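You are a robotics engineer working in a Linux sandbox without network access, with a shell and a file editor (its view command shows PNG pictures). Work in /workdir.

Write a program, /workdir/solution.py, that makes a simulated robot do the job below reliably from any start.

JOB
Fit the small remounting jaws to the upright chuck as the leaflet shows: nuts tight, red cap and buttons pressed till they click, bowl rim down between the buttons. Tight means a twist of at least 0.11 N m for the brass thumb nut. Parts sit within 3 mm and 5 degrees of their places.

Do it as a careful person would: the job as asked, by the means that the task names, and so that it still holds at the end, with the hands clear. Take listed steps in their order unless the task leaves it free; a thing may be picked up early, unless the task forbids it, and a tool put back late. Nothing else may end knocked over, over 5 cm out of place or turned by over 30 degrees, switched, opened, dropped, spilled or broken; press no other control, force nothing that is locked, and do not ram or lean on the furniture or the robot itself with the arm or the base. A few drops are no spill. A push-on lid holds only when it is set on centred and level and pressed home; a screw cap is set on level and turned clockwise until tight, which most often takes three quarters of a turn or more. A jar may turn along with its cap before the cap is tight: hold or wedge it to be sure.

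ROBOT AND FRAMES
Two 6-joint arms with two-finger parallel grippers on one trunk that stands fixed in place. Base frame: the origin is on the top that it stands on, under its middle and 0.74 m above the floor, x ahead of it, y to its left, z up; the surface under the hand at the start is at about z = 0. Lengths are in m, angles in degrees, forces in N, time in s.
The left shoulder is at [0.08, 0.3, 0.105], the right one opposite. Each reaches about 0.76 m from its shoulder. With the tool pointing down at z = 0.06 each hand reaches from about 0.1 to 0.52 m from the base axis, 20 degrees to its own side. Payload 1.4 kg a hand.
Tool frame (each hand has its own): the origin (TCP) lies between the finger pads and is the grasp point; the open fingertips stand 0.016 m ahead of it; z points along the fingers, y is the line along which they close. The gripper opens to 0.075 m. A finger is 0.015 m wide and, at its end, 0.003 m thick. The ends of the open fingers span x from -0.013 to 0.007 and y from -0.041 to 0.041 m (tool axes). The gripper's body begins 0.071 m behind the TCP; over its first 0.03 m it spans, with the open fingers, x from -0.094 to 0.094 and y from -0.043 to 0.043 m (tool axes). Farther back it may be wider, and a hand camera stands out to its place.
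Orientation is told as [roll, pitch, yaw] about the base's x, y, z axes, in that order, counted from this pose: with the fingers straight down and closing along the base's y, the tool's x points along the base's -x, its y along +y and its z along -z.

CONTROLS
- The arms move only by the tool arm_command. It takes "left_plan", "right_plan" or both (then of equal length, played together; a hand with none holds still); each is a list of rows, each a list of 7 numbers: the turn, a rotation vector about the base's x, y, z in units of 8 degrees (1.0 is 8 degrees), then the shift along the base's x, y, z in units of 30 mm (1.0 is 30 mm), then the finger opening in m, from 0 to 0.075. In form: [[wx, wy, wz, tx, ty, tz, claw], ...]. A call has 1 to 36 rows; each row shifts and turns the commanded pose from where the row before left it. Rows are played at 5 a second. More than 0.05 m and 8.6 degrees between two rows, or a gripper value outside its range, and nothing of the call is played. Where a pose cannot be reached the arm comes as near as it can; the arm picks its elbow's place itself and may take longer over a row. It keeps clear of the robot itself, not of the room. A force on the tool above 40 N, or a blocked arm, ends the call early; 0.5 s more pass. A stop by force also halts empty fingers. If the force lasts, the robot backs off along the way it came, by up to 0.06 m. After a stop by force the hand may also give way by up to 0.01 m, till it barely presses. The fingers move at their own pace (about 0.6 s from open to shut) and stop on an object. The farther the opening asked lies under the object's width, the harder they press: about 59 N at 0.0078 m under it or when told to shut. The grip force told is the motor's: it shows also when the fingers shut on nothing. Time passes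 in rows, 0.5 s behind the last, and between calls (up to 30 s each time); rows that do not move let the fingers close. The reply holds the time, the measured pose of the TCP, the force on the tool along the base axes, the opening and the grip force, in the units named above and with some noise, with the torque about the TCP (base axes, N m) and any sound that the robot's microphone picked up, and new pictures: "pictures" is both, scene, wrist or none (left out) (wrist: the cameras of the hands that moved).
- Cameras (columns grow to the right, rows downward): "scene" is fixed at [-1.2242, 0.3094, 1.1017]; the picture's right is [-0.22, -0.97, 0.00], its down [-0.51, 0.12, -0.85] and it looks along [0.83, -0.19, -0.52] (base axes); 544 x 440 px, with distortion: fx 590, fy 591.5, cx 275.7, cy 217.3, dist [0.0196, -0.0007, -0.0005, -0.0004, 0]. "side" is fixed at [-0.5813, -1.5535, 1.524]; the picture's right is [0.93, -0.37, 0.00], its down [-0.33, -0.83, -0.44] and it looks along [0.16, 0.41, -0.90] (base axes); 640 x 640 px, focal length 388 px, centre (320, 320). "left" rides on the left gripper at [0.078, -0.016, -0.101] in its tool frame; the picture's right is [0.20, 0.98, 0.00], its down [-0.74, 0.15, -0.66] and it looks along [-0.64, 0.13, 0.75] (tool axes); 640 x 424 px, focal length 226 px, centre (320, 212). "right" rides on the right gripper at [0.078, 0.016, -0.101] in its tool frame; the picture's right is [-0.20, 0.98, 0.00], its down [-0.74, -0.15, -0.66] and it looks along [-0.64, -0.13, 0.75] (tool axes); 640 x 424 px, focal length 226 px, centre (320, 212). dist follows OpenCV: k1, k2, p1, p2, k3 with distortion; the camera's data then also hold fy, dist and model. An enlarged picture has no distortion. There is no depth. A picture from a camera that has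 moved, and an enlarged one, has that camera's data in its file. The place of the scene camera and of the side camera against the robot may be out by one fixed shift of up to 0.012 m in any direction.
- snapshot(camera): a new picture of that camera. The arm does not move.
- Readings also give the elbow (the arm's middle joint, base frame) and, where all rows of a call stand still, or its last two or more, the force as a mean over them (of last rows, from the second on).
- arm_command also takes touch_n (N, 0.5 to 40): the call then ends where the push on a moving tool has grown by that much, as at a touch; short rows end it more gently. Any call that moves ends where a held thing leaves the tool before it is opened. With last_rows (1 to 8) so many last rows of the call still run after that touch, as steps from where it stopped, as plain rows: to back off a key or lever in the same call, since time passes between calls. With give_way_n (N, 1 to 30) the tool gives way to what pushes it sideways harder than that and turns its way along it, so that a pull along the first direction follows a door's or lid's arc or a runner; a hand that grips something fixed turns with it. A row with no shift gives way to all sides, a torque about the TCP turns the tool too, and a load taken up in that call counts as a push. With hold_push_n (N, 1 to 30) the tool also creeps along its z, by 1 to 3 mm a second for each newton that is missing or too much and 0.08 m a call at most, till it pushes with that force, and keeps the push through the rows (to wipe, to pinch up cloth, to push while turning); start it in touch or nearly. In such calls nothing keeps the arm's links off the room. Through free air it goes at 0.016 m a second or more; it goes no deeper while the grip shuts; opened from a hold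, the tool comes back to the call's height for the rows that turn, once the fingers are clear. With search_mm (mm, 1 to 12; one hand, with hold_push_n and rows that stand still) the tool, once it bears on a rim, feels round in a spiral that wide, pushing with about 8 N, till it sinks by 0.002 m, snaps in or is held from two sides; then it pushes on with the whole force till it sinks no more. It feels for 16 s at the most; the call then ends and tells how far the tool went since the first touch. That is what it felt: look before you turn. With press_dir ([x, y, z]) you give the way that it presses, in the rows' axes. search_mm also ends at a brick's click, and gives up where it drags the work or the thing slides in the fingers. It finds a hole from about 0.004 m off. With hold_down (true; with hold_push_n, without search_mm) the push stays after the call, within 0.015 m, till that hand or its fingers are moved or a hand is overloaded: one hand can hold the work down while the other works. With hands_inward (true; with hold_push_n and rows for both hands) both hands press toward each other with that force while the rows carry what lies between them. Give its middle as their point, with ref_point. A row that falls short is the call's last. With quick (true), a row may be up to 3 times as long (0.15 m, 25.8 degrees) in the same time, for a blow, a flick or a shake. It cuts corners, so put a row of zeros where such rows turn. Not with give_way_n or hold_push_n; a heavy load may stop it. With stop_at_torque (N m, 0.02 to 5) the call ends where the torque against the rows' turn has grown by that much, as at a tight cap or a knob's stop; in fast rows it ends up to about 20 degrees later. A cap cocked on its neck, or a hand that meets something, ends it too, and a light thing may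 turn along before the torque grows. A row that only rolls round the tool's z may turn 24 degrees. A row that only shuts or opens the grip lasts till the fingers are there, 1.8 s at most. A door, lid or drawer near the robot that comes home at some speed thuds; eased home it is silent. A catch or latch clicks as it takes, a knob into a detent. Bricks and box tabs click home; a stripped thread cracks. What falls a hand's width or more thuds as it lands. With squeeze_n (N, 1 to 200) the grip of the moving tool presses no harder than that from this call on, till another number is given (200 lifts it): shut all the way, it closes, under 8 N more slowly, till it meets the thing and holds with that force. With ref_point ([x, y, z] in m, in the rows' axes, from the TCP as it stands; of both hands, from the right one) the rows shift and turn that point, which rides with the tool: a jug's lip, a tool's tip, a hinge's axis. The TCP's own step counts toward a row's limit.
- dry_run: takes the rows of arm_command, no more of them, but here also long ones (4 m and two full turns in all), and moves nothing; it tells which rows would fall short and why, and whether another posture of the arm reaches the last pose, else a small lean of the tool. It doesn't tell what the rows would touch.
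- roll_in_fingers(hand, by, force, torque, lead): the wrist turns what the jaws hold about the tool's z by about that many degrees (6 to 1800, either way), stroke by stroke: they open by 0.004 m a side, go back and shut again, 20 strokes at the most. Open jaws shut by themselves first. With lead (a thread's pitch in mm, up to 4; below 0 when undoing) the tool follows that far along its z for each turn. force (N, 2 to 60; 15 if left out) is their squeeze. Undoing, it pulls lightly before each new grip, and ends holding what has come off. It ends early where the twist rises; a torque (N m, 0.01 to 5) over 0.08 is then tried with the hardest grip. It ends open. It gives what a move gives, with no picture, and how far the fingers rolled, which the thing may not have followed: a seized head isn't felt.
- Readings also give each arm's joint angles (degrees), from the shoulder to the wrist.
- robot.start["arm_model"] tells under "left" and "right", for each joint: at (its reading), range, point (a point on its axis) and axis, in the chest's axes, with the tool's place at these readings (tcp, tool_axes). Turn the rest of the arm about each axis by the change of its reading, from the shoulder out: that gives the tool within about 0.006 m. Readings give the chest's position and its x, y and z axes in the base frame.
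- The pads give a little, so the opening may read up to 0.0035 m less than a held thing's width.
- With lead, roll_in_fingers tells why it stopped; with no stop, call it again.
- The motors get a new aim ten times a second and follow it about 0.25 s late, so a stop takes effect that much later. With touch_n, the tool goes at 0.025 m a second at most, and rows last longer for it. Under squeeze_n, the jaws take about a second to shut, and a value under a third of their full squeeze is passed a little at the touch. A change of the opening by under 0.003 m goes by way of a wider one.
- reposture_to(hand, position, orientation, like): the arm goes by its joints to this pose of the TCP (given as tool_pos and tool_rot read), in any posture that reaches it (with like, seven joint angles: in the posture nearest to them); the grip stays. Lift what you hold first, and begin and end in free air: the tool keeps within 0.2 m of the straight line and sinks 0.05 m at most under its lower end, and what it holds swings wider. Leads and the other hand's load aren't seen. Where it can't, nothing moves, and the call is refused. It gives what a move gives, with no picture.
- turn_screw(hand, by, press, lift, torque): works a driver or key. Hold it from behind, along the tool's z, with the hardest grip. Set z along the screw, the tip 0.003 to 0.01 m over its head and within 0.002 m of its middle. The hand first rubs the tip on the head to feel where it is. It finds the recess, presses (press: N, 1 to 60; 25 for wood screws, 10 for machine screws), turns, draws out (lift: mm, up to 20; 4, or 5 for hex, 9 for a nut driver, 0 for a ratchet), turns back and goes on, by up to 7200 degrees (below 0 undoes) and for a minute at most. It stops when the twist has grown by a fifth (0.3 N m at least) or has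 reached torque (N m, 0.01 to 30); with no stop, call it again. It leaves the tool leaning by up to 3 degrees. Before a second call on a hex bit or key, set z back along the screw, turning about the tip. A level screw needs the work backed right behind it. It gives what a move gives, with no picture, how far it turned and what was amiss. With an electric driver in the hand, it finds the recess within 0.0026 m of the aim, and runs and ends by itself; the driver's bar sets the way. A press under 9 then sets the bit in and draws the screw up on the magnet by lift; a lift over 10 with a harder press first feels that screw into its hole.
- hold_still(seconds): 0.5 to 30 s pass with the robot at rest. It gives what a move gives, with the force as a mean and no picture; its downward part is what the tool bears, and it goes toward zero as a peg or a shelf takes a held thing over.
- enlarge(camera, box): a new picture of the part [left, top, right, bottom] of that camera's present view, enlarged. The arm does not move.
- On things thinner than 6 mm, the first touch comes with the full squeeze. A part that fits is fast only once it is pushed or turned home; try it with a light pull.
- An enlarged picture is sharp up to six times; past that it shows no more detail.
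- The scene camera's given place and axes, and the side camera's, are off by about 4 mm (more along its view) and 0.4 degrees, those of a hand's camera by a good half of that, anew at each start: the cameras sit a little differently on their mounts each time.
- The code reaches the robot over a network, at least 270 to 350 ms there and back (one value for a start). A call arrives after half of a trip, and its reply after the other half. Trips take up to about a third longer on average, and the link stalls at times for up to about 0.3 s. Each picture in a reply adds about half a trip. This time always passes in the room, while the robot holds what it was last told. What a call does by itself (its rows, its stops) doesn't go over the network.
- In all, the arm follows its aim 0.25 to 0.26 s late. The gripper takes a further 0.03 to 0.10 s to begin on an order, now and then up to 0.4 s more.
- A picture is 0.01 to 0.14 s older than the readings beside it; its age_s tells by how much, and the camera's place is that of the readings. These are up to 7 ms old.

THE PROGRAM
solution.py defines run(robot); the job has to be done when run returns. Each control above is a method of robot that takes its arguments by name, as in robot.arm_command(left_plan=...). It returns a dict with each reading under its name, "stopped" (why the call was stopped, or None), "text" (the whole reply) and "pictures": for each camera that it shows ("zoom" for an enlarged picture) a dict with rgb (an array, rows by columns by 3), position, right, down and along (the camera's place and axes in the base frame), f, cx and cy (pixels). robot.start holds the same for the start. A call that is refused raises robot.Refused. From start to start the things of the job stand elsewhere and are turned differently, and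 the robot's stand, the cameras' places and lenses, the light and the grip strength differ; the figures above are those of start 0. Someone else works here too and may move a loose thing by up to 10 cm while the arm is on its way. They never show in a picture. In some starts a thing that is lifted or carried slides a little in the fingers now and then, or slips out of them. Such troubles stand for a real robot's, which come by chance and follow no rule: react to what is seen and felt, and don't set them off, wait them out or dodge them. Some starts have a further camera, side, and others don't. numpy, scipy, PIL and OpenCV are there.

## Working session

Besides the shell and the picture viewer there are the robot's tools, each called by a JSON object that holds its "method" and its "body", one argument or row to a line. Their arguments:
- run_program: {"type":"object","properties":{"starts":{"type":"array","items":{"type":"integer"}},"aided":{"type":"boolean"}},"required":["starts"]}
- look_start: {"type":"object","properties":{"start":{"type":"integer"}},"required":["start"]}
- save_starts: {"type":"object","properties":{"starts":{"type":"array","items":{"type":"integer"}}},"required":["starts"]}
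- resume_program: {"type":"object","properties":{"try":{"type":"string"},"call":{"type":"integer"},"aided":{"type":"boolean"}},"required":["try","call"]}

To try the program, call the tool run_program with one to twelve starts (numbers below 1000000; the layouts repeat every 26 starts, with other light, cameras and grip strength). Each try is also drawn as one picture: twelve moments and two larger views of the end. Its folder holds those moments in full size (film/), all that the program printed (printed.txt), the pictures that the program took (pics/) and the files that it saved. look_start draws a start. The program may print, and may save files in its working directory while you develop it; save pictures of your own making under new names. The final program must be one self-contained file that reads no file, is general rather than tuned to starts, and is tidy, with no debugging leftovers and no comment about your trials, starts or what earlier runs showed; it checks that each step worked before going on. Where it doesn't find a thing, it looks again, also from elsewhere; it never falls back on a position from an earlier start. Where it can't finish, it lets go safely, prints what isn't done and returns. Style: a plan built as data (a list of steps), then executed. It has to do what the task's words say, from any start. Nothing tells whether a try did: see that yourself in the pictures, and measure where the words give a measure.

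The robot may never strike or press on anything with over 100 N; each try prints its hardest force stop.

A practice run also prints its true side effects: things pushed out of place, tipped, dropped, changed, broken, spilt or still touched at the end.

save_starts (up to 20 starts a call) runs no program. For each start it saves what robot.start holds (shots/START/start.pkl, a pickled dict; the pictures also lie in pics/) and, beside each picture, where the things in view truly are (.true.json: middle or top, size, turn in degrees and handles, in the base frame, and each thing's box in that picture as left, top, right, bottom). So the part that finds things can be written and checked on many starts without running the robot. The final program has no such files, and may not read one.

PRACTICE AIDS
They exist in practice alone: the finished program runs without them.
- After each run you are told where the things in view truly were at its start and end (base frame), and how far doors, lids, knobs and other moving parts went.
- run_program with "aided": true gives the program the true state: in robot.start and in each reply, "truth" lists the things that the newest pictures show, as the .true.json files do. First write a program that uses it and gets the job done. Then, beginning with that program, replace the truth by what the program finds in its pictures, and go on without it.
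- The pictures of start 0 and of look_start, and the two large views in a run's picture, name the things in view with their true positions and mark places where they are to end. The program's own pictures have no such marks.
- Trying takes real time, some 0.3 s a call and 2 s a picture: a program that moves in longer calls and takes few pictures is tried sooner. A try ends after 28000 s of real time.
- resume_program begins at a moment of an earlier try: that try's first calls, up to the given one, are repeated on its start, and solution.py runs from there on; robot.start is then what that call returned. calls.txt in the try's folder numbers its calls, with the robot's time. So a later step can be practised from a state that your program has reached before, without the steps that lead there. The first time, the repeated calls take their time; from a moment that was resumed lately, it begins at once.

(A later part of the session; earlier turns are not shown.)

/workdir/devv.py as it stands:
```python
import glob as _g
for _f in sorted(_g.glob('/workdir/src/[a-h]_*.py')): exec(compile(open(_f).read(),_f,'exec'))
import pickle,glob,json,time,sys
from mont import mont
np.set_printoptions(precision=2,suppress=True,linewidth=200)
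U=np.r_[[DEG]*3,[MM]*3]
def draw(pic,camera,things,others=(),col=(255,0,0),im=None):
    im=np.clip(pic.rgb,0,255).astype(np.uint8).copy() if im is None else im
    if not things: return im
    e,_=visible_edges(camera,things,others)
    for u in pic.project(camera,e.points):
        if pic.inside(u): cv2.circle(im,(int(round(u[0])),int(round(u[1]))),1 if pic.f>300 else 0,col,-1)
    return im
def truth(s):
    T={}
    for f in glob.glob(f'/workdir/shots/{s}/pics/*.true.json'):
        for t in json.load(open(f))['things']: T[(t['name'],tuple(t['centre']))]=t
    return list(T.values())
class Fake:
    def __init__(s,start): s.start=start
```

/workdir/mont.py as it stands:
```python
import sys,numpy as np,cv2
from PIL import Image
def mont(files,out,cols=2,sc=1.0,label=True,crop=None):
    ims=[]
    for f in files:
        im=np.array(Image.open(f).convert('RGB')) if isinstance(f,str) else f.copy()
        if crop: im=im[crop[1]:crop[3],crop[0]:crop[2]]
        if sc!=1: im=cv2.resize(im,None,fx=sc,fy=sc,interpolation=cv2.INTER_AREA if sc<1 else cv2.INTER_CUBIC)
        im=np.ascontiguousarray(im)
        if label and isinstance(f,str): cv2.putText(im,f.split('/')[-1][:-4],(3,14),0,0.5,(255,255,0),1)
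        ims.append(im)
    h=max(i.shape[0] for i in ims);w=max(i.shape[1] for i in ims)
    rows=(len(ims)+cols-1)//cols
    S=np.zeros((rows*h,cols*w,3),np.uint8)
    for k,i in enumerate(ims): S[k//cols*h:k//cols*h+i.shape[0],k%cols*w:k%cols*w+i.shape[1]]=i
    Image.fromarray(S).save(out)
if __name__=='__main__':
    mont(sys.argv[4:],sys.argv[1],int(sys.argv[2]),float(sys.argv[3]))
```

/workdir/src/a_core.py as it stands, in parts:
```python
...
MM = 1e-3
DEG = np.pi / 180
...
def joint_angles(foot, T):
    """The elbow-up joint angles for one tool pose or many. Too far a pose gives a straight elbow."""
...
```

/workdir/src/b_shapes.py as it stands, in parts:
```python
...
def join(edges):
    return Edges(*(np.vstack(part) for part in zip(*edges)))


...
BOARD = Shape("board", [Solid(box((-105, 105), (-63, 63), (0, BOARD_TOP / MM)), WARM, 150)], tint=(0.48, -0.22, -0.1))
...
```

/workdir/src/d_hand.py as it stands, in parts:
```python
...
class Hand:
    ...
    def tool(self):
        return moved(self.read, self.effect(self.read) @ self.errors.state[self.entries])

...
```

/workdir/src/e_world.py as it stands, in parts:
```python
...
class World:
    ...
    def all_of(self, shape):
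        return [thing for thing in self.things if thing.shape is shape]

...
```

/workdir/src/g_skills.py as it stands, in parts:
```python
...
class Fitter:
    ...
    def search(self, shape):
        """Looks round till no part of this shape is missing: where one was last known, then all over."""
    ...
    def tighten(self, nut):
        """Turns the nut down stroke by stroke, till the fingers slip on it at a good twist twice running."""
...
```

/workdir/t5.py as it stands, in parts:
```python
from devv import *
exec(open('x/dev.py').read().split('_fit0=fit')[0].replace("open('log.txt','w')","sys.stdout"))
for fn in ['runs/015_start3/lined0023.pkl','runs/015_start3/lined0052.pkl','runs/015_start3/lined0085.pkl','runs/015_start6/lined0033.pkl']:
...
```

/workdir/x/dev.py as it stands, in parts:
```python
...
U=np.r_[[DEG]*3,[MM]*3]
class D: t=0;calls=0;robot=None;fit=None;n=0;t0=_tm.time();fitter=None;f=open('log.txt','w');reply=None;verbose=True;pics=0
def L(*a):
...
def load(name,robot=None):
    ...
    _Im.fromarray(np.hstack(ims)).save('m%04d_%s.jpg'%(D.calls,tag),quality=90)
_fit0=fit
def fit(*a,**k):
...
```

```bash
cd /workdir
for s in 0 3 4 6 7 10; do tail -1 runs/024_start$s/log.txt; grep STEP runs/024_start$s/log.txt | tr '\n' ' '; echo; done; cut -c1-150 runs/024_start0/log.txt | sed -n '/STEP tighten/,/STEP button/p' | head -120
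```

```text
2261.4 #1221 END real 2067 s, pictures 344
  66.3 #12 STEP cap  102.2 #36 STEP quarter  244.6 #125 STEP nut  428.0 #237 STEP tighten 1875.2 #969 STEP button 2213.2 #1193 STEP bowl 
2232.5 #1219 END real 1984 s, pictures 378
  67.6 #12 STEP cap  103.6 #33 STEP quarter  263.5 #130 STEP nut  445.5 #235 STEP tighten 1787.5 #931 STEP button 2186.4 #1193 STEP bowl 
1709.5 #927 END real 1603 s, pictures 309
  55.4 #12 STEP cap   90.1 #34 STEP quarter  286.8 #145 STEP nut  455.9 #250 STEP tighten 1369.3 #708 STEP button 1665.1 #902 STEP bowl 
2417.6 #1305 END real 2200 s, pictures 306
  56.1 #12 STEP cap  114.9 #55 STEP quarter  269.8 #146 STEP nut  448.8 #256 STEP tighten 1839.1 #972 STEP button 
2940.9 #1624 END real 2569 s, pictures 418
  65.7 #12 STEP cap  113.3 #43 STEP quarter  297.7 #152 STEP nut  491.4 #263 STEP tighten 2292.4 #1227 STEP button 2889.0 #1594 STEP bowl 
2048.0 #1108 END real 1879 s, pictures 324
  57.4 #12 STEP cap   93.5 #35 STEP quarter  243.2 #123 STEP nut  432.1 #239 STEP tighten 1656.9 #863 STEP button 1997.9 #1079 STEP bowl 
 428.0 #237 STEP tighten
 428.0 #237 TIGHTEN right 240.0 tilt 5
 437.2 #240   look r chuck True q0.61 n525 [-0.17 -0.12 -0.12 -0.29 -0.28 -0.36]
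 444.7 #243   follow 11 1 off [ 0.54 -0.04 -0.61  0.27] M 0.04 op 0.0208
 455.9 #248   follow 11 1 off [ 0.87  0.08 -0.1   0.42] M 0.05 op 0.0209
 466.9 #253   follow 11 1 off [ 1.19  0.27 -0.21 -0.22] M 0.0 op 0.0206
 477.9 #258   follow 11 1 off [ 0.69  0.36 -0.03 -1.05] M 0.04 op 0.0206
 489.0 #263   follow 11 1 off [ 0.9   0.18 -0.73 -0.51] M 0.02 op 0.0209
 500.0 #268   follow 11 1 off [ 0.8   0.37 -0.64 -0.47] M 0.05 op 0.0205
 511.4 #273   follow 11 1 off [ 0.89  0.15 -0.54 -1.25] M 0.03 op 0.0206
 525.1 #280   follow 11 1 off [ 0.79  0.23  0.06 -0.01] M 0.06 op 0.0208
 536.1 #285   follow 11 1 off [ 1.51  0.34 -0.15 -0.44] M 0.13 op 0.021
 547.9 #290   follow 11 1 off [ 1.6   0.17 -1.73 -0.45] M 0.1 op 0.0202
 559.9 #295    << ['stopped in row 12 (right hand): the held thing left the tool; the commanded pose is now the measured one']
 559.9 #295   follow 11 1 off [ -0.24  -1.11 -20.25  -2.82] M 0.03 op 0.0
 572.6 #302    << ['stopped in row 8 (right hand): the held thing left the tool; the commanded pose is now the measured one']
 572.6 #302   follow 11 1 off [105.5   16.72   0.42   0.76] M 0.0 op 0.0
 583.3 #307    << ['stopped in row 8 (right hand): the held thing left the tool; the commanded pose is now the measured one']
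 583.3 #307   follow 11 1 off [102.71  17.99  -0.38   1.75] M -0.03 op 0.0
 596.8 #314    << ['stopped in row 8 (right hand): the held thing left the tool; the commanded pose is now the measured one']
 596.8 #314   follow 11 1 off [100.75  18.33  -1.76   1.63] M -0.07 op 0.0
 607.5 #319    << ['stopped in row 6 (right hand): the held thing left the tool; the commanded pose is now the measured one']
 607.5 #319   follow 11 1 off [140.27  17.73   8.08   1.31] M 0.01 op 0.0001
 622.2 #327    << ['stopped in row 7 (right hand): the held thing left the tool; the commanded pose is now the measured one']
 622.2 #327   follow 11 1 off [129.15  16.06   6.81   1.05] M 0.01 op 0.0
 627.9 #329 TROUBLE a nut doesn't get tight
 630.0 #331 TIGHTEN right 232.5 tilt 5
 634.9 #334   look r chuck True q0.55 n479 [-0.02  0.13  0.08 -0.14 -0.38 -0.63]
 642.2 #337    << ['stopped in row 11 (right hand): the held thing left the tool; the commanded pose is now the measured one']
 642.2 #337   follow 10 1 off [  4.69  -3.16 -20.9   -2.55] M -0.02 op 0.0
 653.1 #344 TROUBLE the right hand doesn't get to its place
 655.2 #346 TIGHTEN right 225.0 tilt 5
 660.0 #349   look r chuck True q0.56 n469 [ 0.    0.06  0.1  -0.37 -0.3  -0.48]
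 667.8 #352   follow 10 1 off [ 1.99 -0.37 -2.53 -0.7 ] M 0.2 op 0.0207
 677.0 #357   follow 3 1 off [ 2.38  1.7   1.09 -0.02] M 0.21 op 0.0207
 680.3 #360   look r chuck True q0.52 n481 [ 0.62  0.03 -0.34  0.11  0.02 -0.03]
 680.3 #360   measure nut True q0.69 n65 [-0.01 -0.34 -0.06 -0.43 -0.77  0.57]
 680.3 #360   confirm nut True [  0.  -46.5  12.6] lean 0.3
 680.3 #360 TIGHTEN right 232.5 tilt 5
 687.8 #363   look r chuck True q0.56 n565 [-0.28  0.28  0.18 -0.28 -0.15 -0.61]
 695.5 #366   follow 10 1 off [ 0.56  0.71 -1.5  -0.72] M 0.01 op 0.0209
 706.1 #371   follow 10 1 off [ 0.55  0.46 -0.94 -0.36] M 0.07 op 0.0207
 716.9 #376   follow 10 1 off [ 0.51  0.25 -0.34  0.25] M 0.05 op 0.021
 727.5 #381   follow 10 1 off [ 0.51  0.57 -0.65 -0.49] M 0.04 op 0.0206
 738.6 #386   follow 10 1 off [ 0.51  0.32  0.04 -0.11] M 0.04 op 0.0211
 749.2 #391   follow 10 1 off [ 0.41  0.76 -0.25  0.55] M 0.03 op 0.0204
 759.8 #396   follow 10 1 off [ 0.82  0.23 -0.37  0.45] M 0.07 op 0.0207
 770.5 #401   follow 10 1 off [ 0.61  0.45 -0.96  0.35] M 0.05 op 0.0204
 781.2 #406   follow 10 1 off [ 0.61  0.55 -0.38  0.53] M 0.04 op 0.021
 792.2 #411   follow 10 1 off [ 1.64  0.55 -1.08  0.22] M 0.11 op 0.0208
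 803.6 #416   follow 10 1 off [ 1.33  0.56 -1.87 -0.29] M 0.13 op 0.0205
 813.4 #421    << ['stopped in row 7 (right hand): the held thing left the tool; the commanded pose is now the measured one']
 813.4 #421   follow 10 1 off [120.66  16.03   6.58   1.91] M -0.02 op 0.0
 824.6 #428 TROUBLE the right hand doesn't get to its place
 826.7 #430 TIGHTEN right 225.0 tilt 5
 831.5 #433   look r chuck True q0.58 n592 [-0.01  0.04  0.02  0.41 -0.05 -0.46]
 841.8 #438   follow 10 1 off [ 1.56  0.92 -2.09 -0.3 ] M 0.11 op 0.0209
 853.3 #443    << ['stopped in row 11 (right hand): the held thing left the tool; the commanded pose is now the measured one']
 853.3 #443   follow 10 1 off [ -0.05   4.05 -21.25  -2.01] M -0.01 op 0.0
 866.8 #451    << ['stopped in row 7 (right hand): the held thing left the tool; the commanded pose is now the measured one']
 866.8 #451   follow 10 1 off [102.04  19.07   3.87   1.99] M -0.02 op 0.0004
 876.0 #455    << ['stopped in row 7 (right hand): the held thing left the tool; the commanded pose is now the measured one']
 876.0 #455   follow 10 1 off [101.01 -21.23 -13.73   2.71] M 0.02 op 0.0
 890.0 #462   follow 10 1 off [ 1.76  1.36 -3.4  -1.22] M 0.08 op 0.0205
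 900.9 #467   follow 10 1 off [ 1.87  1.58 -2.89 -0.02] M 0.06 op 0.0205
 911.7 #472   follow 10 1 off [ 1.78  1.1  -1.03 -0.93] M 0.15 op 0.0206
 922.7 #477   follow 10 1 off [ 1.81  1.34 -2.7  -1.41] M 0.05 op 0.0205
 933.4 #482   follow 10 1 off [ 1.55  1.4  -2.1  -0.61] M 0.09 op 0.0206
 944.0 #487   follow 10 1 off [ 1.87  1.19 -1.91 -0.6 ] M 0.08 op 0.0208
 954.6 #492   follow 10 1 off [ 1.59  1.15 -1.03 -0.98] M 0.16 op 0.0206
 965.7 #497    << ['stopped in row 11 (right hand): the held thing left the tool; the commanded pose is now the measured one']
 965.7 #497   follow 10 1 off [ -0.1    4.19 -20.91  -2.16] M -0.01 op 0.0
 976.0 #502    << ['stopped in row 6 (right hand): the held thing left the tool; the commanded pose is now the measured one']
 976.0 #502   follow 10 1 off [119.16  15.96   6.29   1.61] M 0.01 op 0.0001
 985.4 #506    << ['stopped in row 8 (right hand): the held thing left the tool; the commanded pose is now the measured one']
 985.4 #506   follow 10 1 off [ 88.16 -24.91  -9.55   2.3 ] M 0.0 op 0.0001
 996.6 #511   follow 10 1 off [ 2.12  1.44 -2.29 -0.8 ] M 0.11 op 0.0211
1006.6 #516    << ['stopped in row 9 (right hand): the held thing left the tool; the commanded pose is now the measured one']
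1006.6 #516   follow 10 1 off [ 70.99 -24.84  -2.2    2.99] M 0.03 op 0.0
1017.6 #521   follow 10 1 off [ 1.61  1.17 -1.91 -1.26] M 0.14 op 0.0206
1022.1 #523 TROUBLE a nut doesn't get tight
1024.2 #525 TIGHTEN right 217.5 tilt 5
1029.0 #528   look r chuck True q0.59 n609 [-0.07  0.03  0.1   0.21  0.35 -0.56]
1035.9 #531    << ['stopped in row 8 (right hand): the held thing left the tool; the commanded pose is now the measured one']
1035.9 #531   follow 10 1 off [77.25 19.2  -1.09  0.51] M -0.01 op 0.0
1049.6 #539    << ['stopped in row 7 (right hand): the held thing left the tool; the commanded pose is now the measured one']
1049.6 #539   follow 10 1 off [105.57  19.33   5.14   2.05] M -0.1 op 0.0
1062.4 #546    << ['stopped in row 6 (right hand): the held thing left the tool; the commanded pose is now the measured one']
1062.4 #546   follow 10 1 off [120.65  14.03   7.53   2.5 ] M -0.01 op 0.0001
1072.7 #550   follow 10 1 off [ 1.56 -0.03 -0.76 -0.14] M 0.14 op 0.0211
1083.4 #557 TROUBLE the right hand doesn't get to its place
1085.4 #559 TIGHTEN right 210.0 tilt 5
1090.2 #562   look r chuck True q0.61 n637 [-0.15 -0.01  0.03  0.32 -0.12 -0.27]
1097.2 #565    << ['stopped in row 10 (right hand): the held thing left the tool; the commanded pose is now the measured one']
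1097.2 #565   follow 9 1 off [ 24.99   7.09 -19.04  -2.1 ] M -0.05 op 0.0
1111.0 #573    << ['stopped in row 10 (right hand): the held thing left the tool; the commanded pose is now the measured one']
1111.0 #573   follow 9 1 off [ 25.08   6.78 -19.71  -2.28] M -0.01 op 0.0001
1124.3 #581    << ['stopped in row 6 (right hand): the held thing left the tool; the commanded pose is now the measured one']
1124.3 #581   follow 9 1 off [115.32  17.05   6.02   1.1 ] M -0.04 op 0.0
1135.1 #586   follow 9 1 off [ -0.35   4.29 -17.66  -1.28] M 0.0 op 0.0
1146.2 #591    << ['stopped in row 10 (right hand): the held thing left the tool; the commanded pose is now the measured one']
1146.2 #591   follow 9 1 off [ -0.95   5.07 -21.41  -1.91] M 0.01 op 0.0
1156.8 #598 TROUBLE the right hand doesn't get to its place
1158.9 #600 TIGHTEN right 202.5 tilt 5
1163.7 #603   look r chuck True q0.62 n638 [-0.13 -0.04 -0.07  0.74 -0.88 -0.22]
1170.8 #606   follow 9 1 off [ 1.37  0.74 -1.54 -1.02] M 0.15 op 0.0208
1181.5 #611   follow 9 1 off [ 1.55  0.31 -0.76 -0.57] M 0.09 op 0.0209
1191.9 #616   follow 9 1 off [ 1.76  0.54 -1.06 -0.83] M 0.16 op 0.0211
1202.3 #621   follow 9 1 off [ 1.56  1.15 -4.89  0.29] M 0.1 op 0.0206
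1212.9 #626   follow 9 1 off [ 1.56  0.77 -1.35 -0.12] M 0.15 op 0.0208
1223.1 #631   follow 9 1 off [ 1.59  0.92 -0.95 -0.43] M 0.14 op 0.0208
1233.8 #636   follow 9 1 off [ 1.64  1.05 -4.7  -0.11] M 0.21 op 0.0209
1242.8 #641   follow 3 1 off [ 2.23  0.88 -0.81 -0.21] M 0.2 op 0.0208
1245.9 #644   look r chuck True q0.67 n595 [ 0.13  0.28 -0.15  0.54 -0.52 -0.32]
1245.9 #644   measure nut True q0.71 n67 [ 0.85 -0.18 -0.18 -0.71 -0.7   1.25]
1245.9 #644   confirm nut True [-46.7  -0.4  13.3] lean 0.9
1245.9 #644 TIGHTEN right 240.0 tilt 5
1253.8 #647   look r chuck True q0.57 n569 [ 0.    0.12 -0.09 -0.02 -0.32 -0.4 ]
1262.3 #651   follow 11 1 off [ 0.99  1.29 -0.78 -0.83] M 0.07 op 0.021
1275.0 #657   follow 11 1 off [ 0.91  1.15 -0.6  -0.63] M 0.04 op 0.0207
```

```bash
cd /workdir; for s in 0 3 4 6 7 10; do grep -E "confirm nut" runs/024_start$s/log.txt | tail -n +5 | cut -c1-100 | awk '{print $2,$5,$6,$7,$8,$9,$10,$11}' | tr '\n' '|'; echo; done; cut -c1-150 runs/024_start6/log.txt | sed -n '/STEP button/,$p' | grep -E "PICK|TROUBLE|PUT|<<" | head -50;  cut -c1-150 runs/024_start7/log.txt | sed -n '/STEP button/,$p' | grep -E "PICK|TROUBLE|PUT|<<" | head -60
```

```text
#360 True [ 0. -46.5 12.6] lean 0.3|#644 True [-46.7 -0.4 13.3] lean 0.9 |#802 True [-0.5 45.8 12.9] lean 0.6 |#946 False [45.6 0.7 12. ] lean 0.0|#969 True [45.8 -0.1 12.2] lean 0.9 |
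#296 True [ 0. -46.3 12.4] lean 0.5|#453 False [46. 0.1 12. ] lean 0.0|#496 False [46. 0.1 12. ] lean 0.0|#543 True [45.8 -0. 12.4] lean 0.5 |#615 False [-0.2 46.1 12. ] lean 0.0|#648 False [-0.2 46.1 12. ] lean 0.0|#663 False [-0.2 46.1 12. ] lean 0.0|#697 False [-0.2 46.1 12. ] lean 0.0|#721 True [-0.1 46. 13. ] lean 0.7|#931 True [-46.6 -0.4 13.2] lean 0.6 |
#385 True [ -0.3 -46.6 12.8] lean 0.9|#530 True [-46.2 -0.2 12.7] lean 0.2 |#642 True [-0.1 45.6 12.6] lean 0.7 |#708 True [45.9 -0.6 12.8] lean 1.0 |
#353 True [ -0.1 -46.5 12.6] lean 0.3|#420 True [46.3 -0.5 12.2] lean 1.1 |#483 False [ 0.1 46.2 12. ] lean|#620 False [ 0.1 46.2 12. ] lean|#711 True [ 0.1 45.7 12.7] lean 0.2|#972 True [-46.4 0.1 12.5] lean 0.9 |
#326 True [ -0.1 -46.8 12.9] lean 0.1|#392 True [-0. 46.4 12.4] lean 0.6 |#666 True [-46.5 -0.3 13.3] lean 0.8 |#1227 True [45.5 -0.1 12.8] lean 0.2 |
#307 True [ -0.1 -46.5 12.7] lean 0.4|#632 True [-46.5 -0.3 12.8] lean 0.3 |#801 True [-0.3 46. 12.2] lean 0.5 |#863 True [46.3 -0.5 12.4] lean 0.7 |
1839.1 #972 PICK right button [240. 121.  21.] tilt 5 q [ 67.  49. -37. -20.   1.   5.] real 1645
1852.2 #979 PUT right [ 373. -134.   85.]
1872.6 #994    << ['heard: snap']
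1876.7 #998 PICK right button [266. 154.  21.] tilt 12 q [ 66.  53. -45. -23.   3.   7.] real 1686
1893.9 #1008 PUT right [417. -91.  84.]
1906.8 #1015    << ['heard: snap']
1910.9 #1019 PICK right button [207. 147.  21.] tilt 5 q [ 72.  54. -46. -16.   1.   1.] real 1717
1927.0 #1028 PUT right [ 312. -134.   85.]
1947.8 #1043    << ['heard: snap']
1951.8 #1047 PICK left button [292. 187.  21.] tilt 12 q [-24.  -0.  35. -45.  -4.  -3.] real 1768
1972.7 #1056 TROUBLE the left hand doesn't get to its place
1975.0 #1058 PICK left button [292. 187.  21.] tilt 12 q [-24.  -0.  35. -44.   2.  26.] real 1790
1991.6 #1067 TROUBLE the left hand doesn't get to its place
1993.9 #1069 PICK left button [292. 187.  21.] tilt 12 q [-25.  -0.  34. -43. -10. -32.] real 1810
2009.0 #1077 TROUBLE the left hand doesn't get to its place
2011.5 #1079 PICK right button [292. 187.  21.] tilt 20 q [ 65.  56. -50. -30.  -1.  -7.] real 1828
2036.3 #1091 PUT right [417. -30.  84.]
2049.1 #1098    << ['heard: snap']
2053.2 #1102 PICK left button [233. 180.  21.] tilt 12 q [-32. -11.  44. -40.   6.  49.] real 1869
2074.4 #1111 TROUBLE the left hand doesn't get to its place
2076.8 #1113 PICK left button [233. 180.  21.] tilt 12 q [-34. -10.  43. -39. -13. -53.] real 1887
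2093.0 #1121 TROUBLE the left hand doesn't get to its place
2095.3 #1123 PICK left button [233. 180.  21.] tilt 12 q [-31. -10.  43. -35.   9.  79.] real 1905
2112.7 #1132 TROUBLE the left hand doesn't get to its place
2115.1 #1134 PICK left button [233. 179.  21.] tilt 12 q [-34.  -9.  42. -33. -15. -83.] real 1921
2135.3 #1144 TROUBLE the left hand doesn't get to its place
2137.6 #1146 PICK right button [233. 179.  21.] tilt 20 q [ 70.  45. -30. -38.   3.   2.] real 1942
2159.3 #1155 PUT right [269. -29.  84.]
2194.1 #1183    << ['heard: snap']
2198.2 #1187 PICK left button [318. 219.  21.] tilt 12 q [-15.   3.  31. -39.   8.  62.] real 2009
2219.2 #1196 TROUBLE the left hand doesn't get to its place
2221.5 #1198 PICK left button [318. 219.  21.] tilt 12 q [-17.   4.  30. -36. -14. -70.] real 2024
2241.3 #1208 TROUBLE the left hand doesn't get to its place
2243.6 #1210 PICK left button [318. 219.  21.] tilt 12 q [-15.   4.  30. -33.  10.  93.] real 2040
2261.8 #1219 TROUBLE the left hand doesn't get to its place
2264.1 #1221 PICK left button [318. 219.  21.] tilt 12 q [ -17.    5.   29.  -30.  -14. -101.] real 2056
2285.1 #1231 TROUBLE the left hand doesn't get to its place
2287.3 #1233 PICK left button [318. 218.  21.] tilt 5 q [-15.   9.  26. -38.  -1.  17.] real 2075
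2303.7 #1241 TROUBLE the left hand doesn't get to its place
2306.1 #1243 PICK left button [318. 218.  21.] tilt 5 q [-12.   8.  27. -37.   1.  45.] real 2091
2322.5 #1252 TROUBLE the left hand doesn't get to its place
2324.8 #1254 PICK left button [318. 218.  21.] tilt 5 q [-20.   7.  27. -36.  -7. -52.] real 2109
2340.9 #1262 TROUBLE the left hand doesn't get to its place
2343.2 #1264 PICK left button [318. 218.  21.] tilt 5 q [-17.   9.  25. -38.  -4. -10.] real 2127
2359.7 #1273 TROUBLE the left hand doesn't get to its place
2361.9 #1275 PICK left button [318. 218.  21.] tilt 20 q [-13.  -2.  37. -48. -17. -42.] real 2144
2376.4 #1283 TROUBLE the left hand doesn't get to its place
2378.6 #1285 PICK left button [318. 218.  21.] tilt 27 q [-14. -11.  46. -61.  -9. -11.] real 2164
2394.9 #1294 TROUBLE the left hand doesn't get to its place
2397.2 #1296 PICK left button [318. 218.  21.] tilt -5 q [-23.  15.  19. -29.   0. -34.] real 2183
2292.4 #1227 PICK right button [317. 185.  21.] tilt 27 q [ 60.  51. -37. -40.   2.  -3.] real 1883
2310.7 #1237 PUT right [419. -88.  84.]
2337.4 #1255    << ['heard: snap']
2341.8 #1259 PICK right button [275. 189.  21.] tilt 20 q [ 64.  56. -50. -26.   0.  -7.] real 1930
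2360.3 #1269 PUT right [ 377. -131.   84.]
2376.3 #1278    << ['heard: snap']
2380.8 #1282 PICK left button [320. 227.  21.] tilt 12 q [-17.   0.  33. -49.   1.  -1.] real 1969
2402.6 #1291 TROUBLE the left hand doesn't get to its place
2405.1 #1293 PICK left button [320. 227.  21.] tilt 12 q [-17.   0.  33. -47.   7.  28.] real 1989
2420.5 #1301 TROUBLE the left hand doesn't get to its place
2423.3 #1303 PICK left button [319. 227.  21.] tilt 12 q [-18.   0.  33. -47.  -5. -30.] real 2005
2441.2 #1312 TROUBLE the left hand doesn't get to its place
2443.8 #1314 PICK left button [319. 227.  21.] tilt 5 q [-13.   5.  29. -40.   6.  54.] real 2026
2460.3 #1322 TROUBLE the left hand doesn't get to its place
2462.7 #1324 PICK left button [320. 226.  21.] tilt 5 q [-22.   5.  29. -40.  -3. -57.] real 2046
2482.0 #1333 TROUBLE the left hand doesn't get to its place
2484.5 #1335 PICK left button [320. 227.  21.] tilt 5 q [-12.   3.  31. -37.   7.  84.] real 2072
2505.4 #1345 TROUBLE the left hand doesn't get to its place
2507.7 #1347 PICK left button [320. 227.  21.] tilt 5 q [-23.   3.  31. -37.  -4. -86.] real 2099
2529.5 #1357 TROUBLE the left hand doesn't get to its place
2532.0 #1359 PICK left button [320. 227.  21.] tilt 27 q [-21. -13.  47. -63.  10.  15.] real 2128
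2548.9 #1367 TROUBLE the left hand doesn't get to its place
2550.4 #1368    << ['stopped in row 2 (left hand): the force on the tool passed its limit at 40 N (the readings are from after the stop); the commande
2551.6 #1369 PICK left button [319. 227.  21.] tilt 27 q [-15. -13.  47. -64.  -6. -17.] real 2151
2568.1 #1378 PUT left [ 316. -132.   84.]
2632.8 #1424    << ['heard: snap']
2637.2 #1428 PICK left button [277. 231.  21.] tilt 12 q [-19.  -8.  41. -44.  10.  45.] real 2244
2651.9 #1435 PUT left [373.  17.  84.]
2735.4 #1500    << ['heard: snap']
2739.6 #1504 PICK left button [323. 269.  21.] tilt 20 q [ -5.  -4.  38. -48. -15. -57.] real 2371
2753.5 #1511 PUT left [418. -26.  84.]
2775.9 #1526    << ['heard: snap']
2780.3 #1530 PICK left button [281. 272.  21.] tilt 12 q [-10. -10.  42. -43.  -8. -53.] real 2416
2794.5 #1537 PUT left [272. -91.  84.]
2813.1 #1548    << ['heard: snap']
2817.2 #1552 PICK left button [327. 310.  21.] tilt 5 q [  2.   6.  28. -42.   3.  10.] real 2450
2831.6 #1559 PUT left [270. -30.  84.]
2851.6 #1572    << ['heard: snap']
2855.9 #1576 PICK left button [285. 314.  20.] tilt 5 q [  6.  -4.  38. -41.   5.  36.] real 2489
2870.5 #1583 PUT left [312.  14.  84.]
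2884.7 #1590    << ['heard: snap']
2889.0 #1594 PICK left bowl [603. 310.  31.] tilt 27 q [ -0.  48. -39. -39.   1.  -3.] real 2520
2907.5 #1604 PUT left [344. -59.  84.]
```

```bash
cd /workdir; cat > t8.py <<'E'
from devv import *
exec(open('x/dev.py').read().split('_fit0=fit')[0].replace("open('log.txt','w')","sys.stdout"))
for fn in ['runs/024_start6/trouble1056.pkl','runs/024_start6/trouble1067.pkl','runs/024_start6/trouble1111.pkl','runs/024_start6/trouble1241.pkl','runs/024_start7/trouble1291.pkl','runs/024_start7/trouble1367.pkl']:
    f=load(fn);w=f.world;h=w.hands[0]
    print(fn,'q',h.q/DEG,'goal',f.goal[1]/DEG,'aim',joint_angles(h.foot,h.aim)/DEG,'\n lead',(h.lead/DEG).ravel(),'tool',h.tool[:3,3]/MM,'read',h.read[:3,3]/MM,'op',h.opening)
    print(' err',w.errors.state[h.entries][:9]/DEG,w.errors.state[h.entries][9:21]/np.r_[U,U], 'board',w.all_of(BOARD)[0].centre/MM)
E
python3 t8.py; cut -c1-150 runs/024_start6/log.txt | sed -n '/#1047 PICK/,/#1058/p'; ls runs/024_start6/m10[56]*
```

```text
1951.8 #1047 PICK left button [292. 187.  21.] tilt 12 q [-24.  -0.  35. -45.  -4.  -3.] real 1768
1964.8 #1051   look l board True q0.97 n66 [-0.    0.03  0.03 -0.81 -0.36  0.09]
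1964.8 #1051   look l button True q1.00 n42 [ 0.03  0.01 -0.02 -0.59 -1.22 -0.02]
1972.7 #1056 TROUBLE the left hand doesn't get to its place
1975.0 #1058 PICK left button [292. 187.  21.] tilt 12 q [-24.  -0.  35. -44.   2.  26.] real 1790Traceback (most recent call last):
  File "/workdir/t8.py", line 4, in <module>
    f=load(fn);w=f.world;h=w.hands[0]
  File "<string>", line 53, in load
AttributeError: Can't get attribute 'Refused' on <module '__main__' from '/workdir/t8.py'>
ls: cannot access 'runs/024_start6/m10[56]*': No such file or directory
```

```bash
cd /workdir; cat >> devv.py <<'E'
class Refused(Exception): pass
import __main__; __main__.Refused=Refused
E
python3 t8.py
```

```text
runs/024_start6/trouble1056.pkl q [-23.59   2.21  32.5  -46.42  -3.2   -3.83] goal [-23.95  -0.47  34.82 -45.25  -3.95  -3.07] aim [-25.55  -2.3   36.56 -44.    -5.12  -1.71] 
 lead [-1.65 -2.   -0.5  -0.36 -1.4  -0.4   0.25  0.6   1.9   1.59  0.17  1.8 ] tool [305.92 186.44  35.75] read [306.3 185.4  34.5] op 0.0323
 err [-1.03 -0.06  0.47 -0.82  2.39 -1.63  0.37  0.02  0.23] [ 0.1  -0.73 -0.08 -4.08 -1.89 -0.58 -0.13  0.09  0.04 -0.57  0.11 -0.42] board [233.29 180.03   9.05]
runs/024_start6/trouble1067.pkl q [-22.92   2.25  32.45 -45.53   2.09  24.77] goal [-23.62  -0.45  34.76 -44.3    2.05  25.67] aim [-25.14  -2.05  36.26 -42.84   1.7   27.25] 
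 lead [-1.65 -2.   -0.5  -0.27 -0.4  -0.4   0.25  0.6   1.9   1.67  1.12  1.8 ] tool [304.47 184.4   35.57] read [305.7 182.6  34.6] op 0.0325
 err [-1.03 -0.05  0.53 -0.88  2.38 -1.61  0.36  0.01  0.23] [ 0.11 -0.75 -0.08 -4.13 -1.78 -0.31 -0.13  0.09  0.04 -0.62  0.16 -0.39] board [233.05 179.54   9.1 ]
runs/024_start6/trouble1111.pkl q [-29.66  -8.9   42.61 -42.55   5.86  46.78] goal [-31.55 -10.85  43.74 -40.07   5.96  48.7 ] aim [-32.96 -12.51  45.29 -38.61   7.54  50.14] 
 lead [-1.65 -2.   -0.5  -0.27 -0.45 -0.4   0.25  0.6   1.9   1.67  1.65  1.8 ] tool [245.89 178.38  35.51] read [247.1 176.2  35.3] op 0.0326
 err [-1.03 -0.03  0.59 -0.96  2.39 -1.6   0.37  0.02  0.25] [ 0.1  -0.77 -0.08 -4.17 -1.66 -0.01 -0.12  0.09  0.04 -0.56  0.18 -0.38] board [232.46 179.66   9.18]
runs/024_start6/trouble1241.pkl q [-14.41  11.52  22.32 -38.21  -1.28  16.98] goal [-14.57   8.63  25.5  -37.82  -1.26  17.29] aim [-15.69   7.06  26.97 -37.11  -1.9   18.65] 
 lead [-1.23 -2.   -0.5  -0.48 -0.59 -0.4   0.25  0.6   1.9   0.98  0.6   1.6 ] tool [331.34 215.55  35.29] read [332.8 212.7  34.6] op 0.0324
 err [-0.93  0.09  0.46 -0.96  2.33 -1.69  0.31  0.07  0.33] [ 0.09 -0.79 -0.07 -4.32 -1.41 -0.08 -0.14  0.1   0.04 -0.23  0.07 -0.31] board [232.29 179.75   9.2 ]
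runs/024_start7/trouble1291.pkl q [-16.68   1.45  32.7  -51.93   2.42  -1.83] goal [-17.15   0.12  33.45 -48.82   1.4   -1.12] aim [-17.21  -1.82  35.37 -47.53  -0.2    0.41] 
 lead [-0.97 -2.   -0.5  -0.27 -1.85 -0.4  -0.03  0.6   1.9   1.67  0.45  1.8 ] tool [334.86 229.86  35.47] read [344.6 223.5  38.9] op 0.0322
 err [ 1.37  0.18  0.16  3.26 -1.8   1.82  0.42  0.34  0.34] [ 0.28 -0.8   0.11  2.56  0.31 -4.2  -0.06  0.39 -0.05 -0.63  0.08 -0.37] board [277.65 230.84   9.09]
runs/024_start7/trouble1367.pkl q [-20.07 -10.51  46.47 -67.24  10.58  13.86] goal [-20.54 -12.95  47.15 -63.31   9.9   15.13] aim [-21.62 -14.71  48.77 -61.97   8.01  16.35] 
 lead [-1.48 -2.   -0.5  -0.27 -1.85 -0.4   0.25  0.6   1.9   1.67  0.45  1.8 ] tool [332.26 225.77  35.37] read [342.3 218.3  42.4] op 0.0318
 err [ 1.45  0.31  0.11  3.18 -1.83  1.86  0.38  0.52  0.43] [ 0.31 -0.82  0.11  2.22  0.71 -3.39 -0.07  0.35 -0.06 -0.09  0.18 -0.4 ] board [276.4  230.88   9.37]
```

```bash
cd /workdir; grep -B2 -E "confirm nut False" runs/024_start{0,3,6}/log.txt | grep -v "^--" | cut -c1-130 | head -24; python3 mont.py v/a.png 1 0.8 runs/024_start0/m0946_putfail.jpg runs/024_start3/m0453_putfail.jpg runs/024_start6/m0483_putfail.jpg
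```

```text
runs/024_start0/log.txt-1833.4 #946   look r chuck True q0.60 n598 [-0.07  0.3  -0.14  0.24 -0.17 -0.34]
runs/024_start0/log.txt-1833.4 #946   measure nut False q0.38 n36 [ 0.39 -1.12  0.15  0.41 -0.96  0.64]
runs/024_start0/log.txt:1833.4 #946   confirm nut False [45.6  0.7 12. ] lean 0.0
runs/024_start3/log.txt- 310.2 #159   look r chuck True q0.72 n579 [-0.01 -0.04 -0.05 -0.13 -0.29  0.38]
runs/024_start3/log.txt- 310.2 #159   measure nut False q0.41 n39 [ 0.34  0.53 -0.22 -0.52 -0.11  0.23]
runs/024_start3/log.txt: 310.2 #159   confirm nut False [  0. -46.  18.] lean 0.0
runs/024_start3/log.txt- 878.9 #453   look r chuck True q0.51 n515 [ 0.25  0.19  0.04 -0.09 -0.14  0.05]
runs/024_start3/log.txt- 878.9 #453   measure nut False q0.47 n44 [ 0.34  0.08 -0.13 -0.2  -0.47  0.81]
runs/024_start3/log.txt: 878.9 #453   confirm nut False [46.   0.1 12. ] lean 0.0
runs/024_start3/log.txt- 958.4 #496   look r chuck True q0.52 n524 [ 0.41  0.06 -0.07  0.16 -0.11  0.24]
runs/024_start3/log.txt- 958.4 #496   measure nut False q0.48 n45 [ 0.18  0.01 -0.15 -0.07 -0.24  0.53]
runs/024_start3/log.txt: 958.4 #496   confirm nut False [46.   0.1 12. ] lean 0.0
runs/024_start3/log.txt-1198.4 #615   look r chuck True q0.52 n476 [-0.24  0.03  0.11 -0.3  -2.4   1.13]
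runs/024_start3/log.txt-1198.4 #615   measure nut False q0.40 n38 [ 1.44 -0.07  0.18  0.68 -0.16  0.67]
runs/024_start3/log.txt:1198.4 #615   confirm nut False [-0.2 46.1 12. ] lean 0.0
runs/024_start3/log.txt-1256.0 #648   look r chuck True q0.51 n496 [-0.13 -0.25  0.11 -0.1  -1.36  1.26]
runs/024_start3/log.txt-1256.0 #648   measure nut False q0.38 n36 [ 0.28  0.23  0.55  0.67 -0.26  0.41]
runs/024_start3/log.txt:1256.0 #648   confirm nut False [-0.2 46.1 12. ] lean 0.0
runs/024_start3/log.txt-1283.8 #663   look r chuck True q0.51 n513 [-0.15 -0.42  0.11 -0.13 -1.03  0.79]
runs/024_start3/log.txt-1283.8 #663   measure nut False q0.46 n43 [ 0.04  0.26  0.06  0.63 -0.29  0.54]
runs/024_start3/log.txt:1283.8 #663   confirm nut False [-0.2 46.1 12. ] lean 0.0
runs/024_start3/log.txt-1340.9 #697   look r chuck True q0.50 n521 [ 0.06 -0.39  0.08  0.5   0.14 -0.82]
runs/024_start3/log.txt-1340.9 #697   measure nut False q0.46 n43 [ 0.91  0.06 -0.06  0.1  -0.29  1.16]
runs/024_start3/log.txt:1340.9 #697   confirm nut False [-0.2 46.1 12. ] lean 0.0
```

View /workdir/v/a.png

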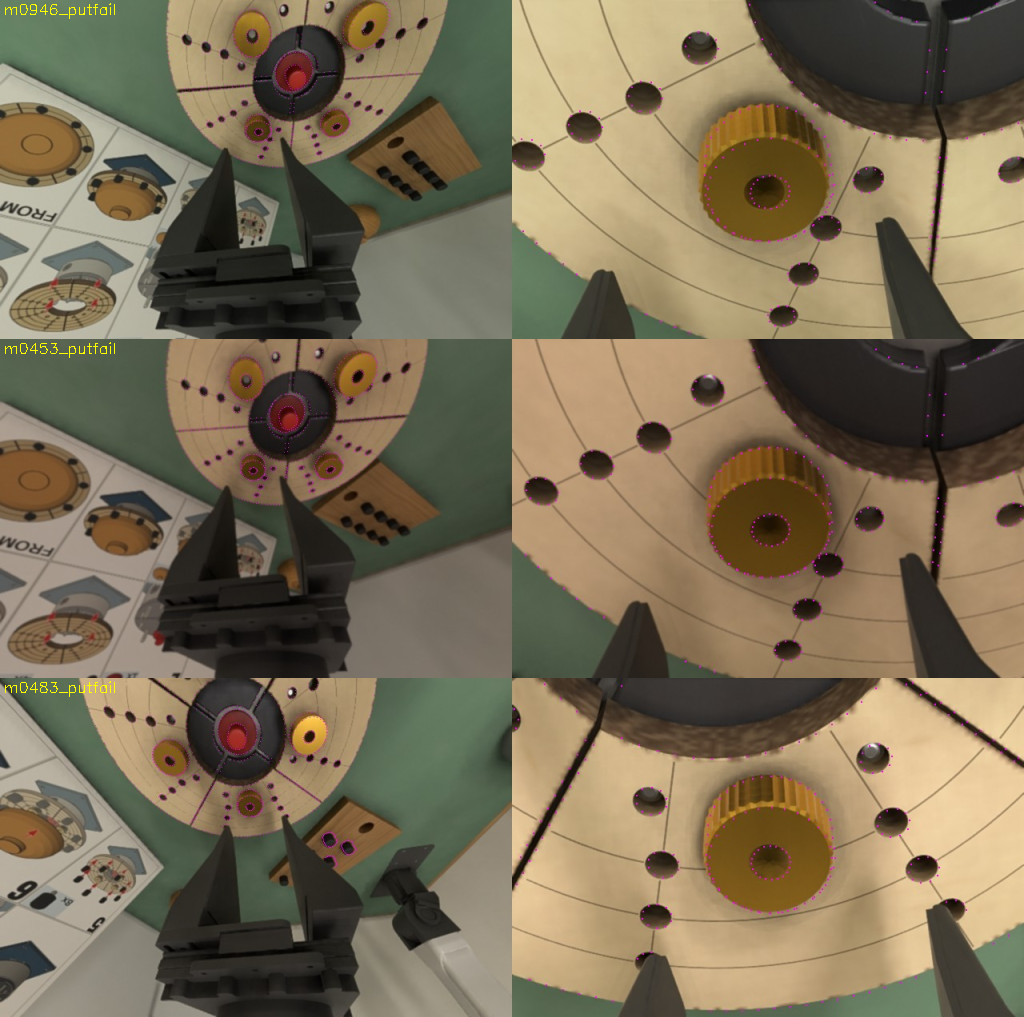

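```bash
cd /workdir; cat > sm.py <<'E'
import sys,re
# summary of puts: per put, the last aim before each first press and the height reached
for fn in sys.argv[1:]:
    out=[];shape=None;n=0
    for l in open(fn+'/log.txt'):
        if 'PICK' in l: shape=l.split()[4]
        if ' PUT ' in l: out.append('\n %s %s %s:'%(l.split()[1],shape[:3],l.split()[3][0]));n=0
        if 'aim tip' in l: aim=re.findall(r'-?\d+\.?\d*',l.split('tip')[1]);n+=1
        m=re.search(r'press (\S+) F \[(.*?)\] off \[(.*?)\]',l)
        if m:
            o=[float(v) for v in m[3].split()]
            if m[1]=='3': out.append(' [%dx %s,%s l%s]'%(n,aim[0],aim[1],aim[3]));n=0
            out.append(' %s:%.1f'%(m[1],o[4]))
        if 'heard' in l: out.append(' '+l.split('heard: ')[1].strip("']\n"))
        if 'TROUBLE' in l and 'tight' not in l and 'get to its' not in l and "isn't down" not in l: out.append(' !'+l.split('TROUBLE')[1].strip()[:60])
    print(fn,''.join(out))
E
python3 sm.py runs/024_start7 runs/024_start6 runs/024_start4 runs/024_start3
```

```text
runs/024_start7 
 #22 cap r: [6x -0.05,-0.16 l0.6] 3:1.5 9:-0.6 snap 14:-1.8
 #52 qua l: [4x 0.43,0.06 l0.4] 3:-1.1
 #75 qua r: [6x -1.54,-0.91 l1.2] 3:16.1 7:15.9 [2x -0.22,-0.22 l0.4] 3:4.3 7:-1.1
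 #110 qua r: [6x -0.94,0.23 l0.8] 3:-0.5
 #136 qua r: [4x 0.14,-0.15 l0.5] 3:-0.7
 #162 nut r: [6x 1.17,0.76 l0.5] 3:6.0 -5:6.3
 #192 nut l: [2x 0.1,-0.04 l0.2] 3:5.6 -5:6.6
 #212 nut l: [6x 1.16,-0.78 l0.3] 3:5.7 -5:7.0
 #242 nut l: [6x 0.36,-0.11 l0.9] 3:5.2 -5:6.4
 #1237 but r: [5x 0.13,0.2 l0.8] 3:8.6 snap [1x 0.26,0.19 l0.8] 3:-0.4
 #1269 but r: snap [3x 0.59,-0.01 l0.5] 3:-1.0
 #1378 but l: [2x -0.1,-0.05 l0.2] 3:8.1 [1x -0.31,0.41 l0.7] 3:9.1 [3x 0.19,-0.95 l0.7] 3:8.1 [4x -0.21,0.7 l0.4] 3:7.9 7:6.9 snap [5x 1.1,0.09 l0.2] 3:-1.1
 #1435 but l: [6x 0.81,-0.77 l0.3] 3:8.6 [5x 1.07,-1.35 l1.0] 3:8.4 [4x 0.68,-0.99 l0.5] 3:8.8 [5x -3.15,2.26 l0.4] 3:8.6 snap [5x 0.84,0.46 l0.4] 3:-0.9
 #1511 but l: snap [6x -1.,0.9 l0.3] 3:-1.1
 #1537 but l: snap [4x 0.2,0.07 l0.5] 3:-1.1
 #1559 but l: snap [5x 0.23,-0.03 l0.2] 3:-0.3
 #1583 but l: snap [2x -0.38,-0.17 l0.2] 3:-0.3
 #1604 bow l: [6x 0.88,-0.43 l0.2] 3:-0.4
runs/024_start6 
 #22 cap r: [6x -0.28,-0.25 l0.2] 3:5.6 7:5.0 [1x 0.48,0.71 l0.4] 3:5.8 7:5.2 snap [2x 0.92,1.1 l0.5] 3:-1.3
 #64 qua l: [4x 0.18,-0.19 l0.3] 3:-0.5
 #87 qua r: [4x -0.17,-0.04 l0.6] 3:-0.5
 #109 qua r: [3x -0.09,-0.19 l0.1] 3:-0.8
 #129 qua r: [5x -0.16,0.34 l0.1] 3:-1.0
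 #156 nut r: [5x -0.03,0.18 l0.5] 3:5.8 -5:6.0
 #184 nut r: [6x -0.4,-0.41 l0.6] 3:6.1 -5:7.0
 #214 nut l: [3x 0.41,-0.22 l0.5] 3:5.4 -5:6.9
 #237 nut l: [5x 0.13,-0.12 l0.3] 3:5.2 -5:6.5
 #979 but r: snap [6x -0.01,0.17 l0.3] 3:-0.6
 #1008 but r: snap [2x 0.21,0.47 l0.3] 3:-0.4
 #1028 but r: snap [6x 0.4,0.4 l0.4] 3:-0.3
 #1091 but r: snap [2x 0.24,0.47 l0.3] 3:-0.6
 #1155 but r: [6x -0.96,1.22 l0.6] 3:9.0 snap [5x 0.23,0.41 l0.3] 3:-0.2
runs/024_start4 
 #20 cap r: snap [3x 0.37,-0.03 l0.3] 3:-0.5 !a quarter is not where it was
 #54 qua r: [6x 0.39,-0.39 l0.8] 3:-0.4
 #82 qua l: [6x 0.76,-0.67 l0.5] 3:-1.3
 #109 qua r: [3x 0.42,-0.21 l0.7] 3:-0.8
 #129 qua r: [4x 0.19,0.01 l0.3] 3:0.1
 #153 nut r: [3x -0.19,-0.06 l0.2] 3:6.7 -5:6.4
 #176 nut r: [4x -0.19,-0.04 l0.2] 3:5.9 -5:6.4
 #203 nut r: [4x 0.29,0.42 l0.3] 3:5.5 -5:6.0
 #229 nut r: [6x -0.35,-0.16 l0.7] 3:6.1 -5:6.4
 #718 but r: snap [6x 0.4,0.06 l0.3] 3:-0.2
 #744 but r: snap [2x 0.2,0.34 l0.3] 3:0.6
 #762 but r: snap [6x -0.22,-0.05 l0.3] 3:0.0
 #788 but r: snap [6x -0.49,-0.74 l0.1] 3:0.3
 #814 but r: [6x 1.15,0.52 l0.3] 3:1.6 snap 9:-0.4
 #841 but r: [4x 0.32,-0.25 l0.5] 3:1.3 snap 9:-0.4
 #864 but r: snap [2x 0.11,0.36 l0.0] 3:-0.0
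 #883 but l: snap [6x 0.07,-0.28 l0.3] 3:-0.5
 #909 bow l: [5x -0.41,0.15 l0.5] 3:0.1
runs/024_start3 
 #20 cap r: snap [3x 0.65,0.36 l0.6] 3:-0.3
 #43 qua r: [3x 0.22,0.34 l0.2] 3:-0.3
 #63 qua r: [2x 0.22,-0.17 l0.5] 3:-0.3
 #82 qua r: [5x 0.36,0.21 l0.3] 3:-0.6 !a quarter is not where it was
 #111 qua r: [6x 0.94,0.6 l0.2] 3:-0.1
 #140 nut r: [5x -0.29,0.12 l0.2] 3:6.8 -5:7.4
 #167 nut r: [3x 0.25,-0.27 l0.4] 3:5.8 -5:6.7
 #192 nut r: [2x -0.02,-0.1 l0.3] 3:6.1 -5:6.4
 #214 nut l: [6x 0.32,0.29 l1.0] 3:6.1 -5:7.6
 #941 but r: snap [6x 0.16,0.42 l0.4] 3:-0.1
 #970 but r: !the right hand can't get there
 #973 but r: [3x -0.06,-0.03 l0.5] 3:8.7 [5x -0.5,0.86 l0.6] 3:4.7 snap 7:-1.3
 #1010 but r: snap [3x 0.37,0.3 l0.1] 3:-0.5 !the right hand stopped: stopped in row 4 (right hand): the f
 #1036 but r: [6x -0.26,0.01 l0.1] 3:8.5 snap [5x 0.88,0.99 l0.3] 3:-0.6
 #1079 but l: [6x 0.07,-0.09 l0.5] 3:8.4 snap [5x -0.35,0.73 l0.4] 3:-0.5
 #1118 but l: snap [4x -0.07,0.15 l0.2] 3:-0.8
 #1141 but l: snap [6x -0.31,0.7 l0.3] 3:0.5
 #1167 but l: [3x 0.17,-0.45 l0.9] 3:8.7 snap [5x 0.31,-0.14 l0.5] 3:-1.3
 #1201 bow l: [5x 0.1,0.04 l0.3] 3:1.2
```

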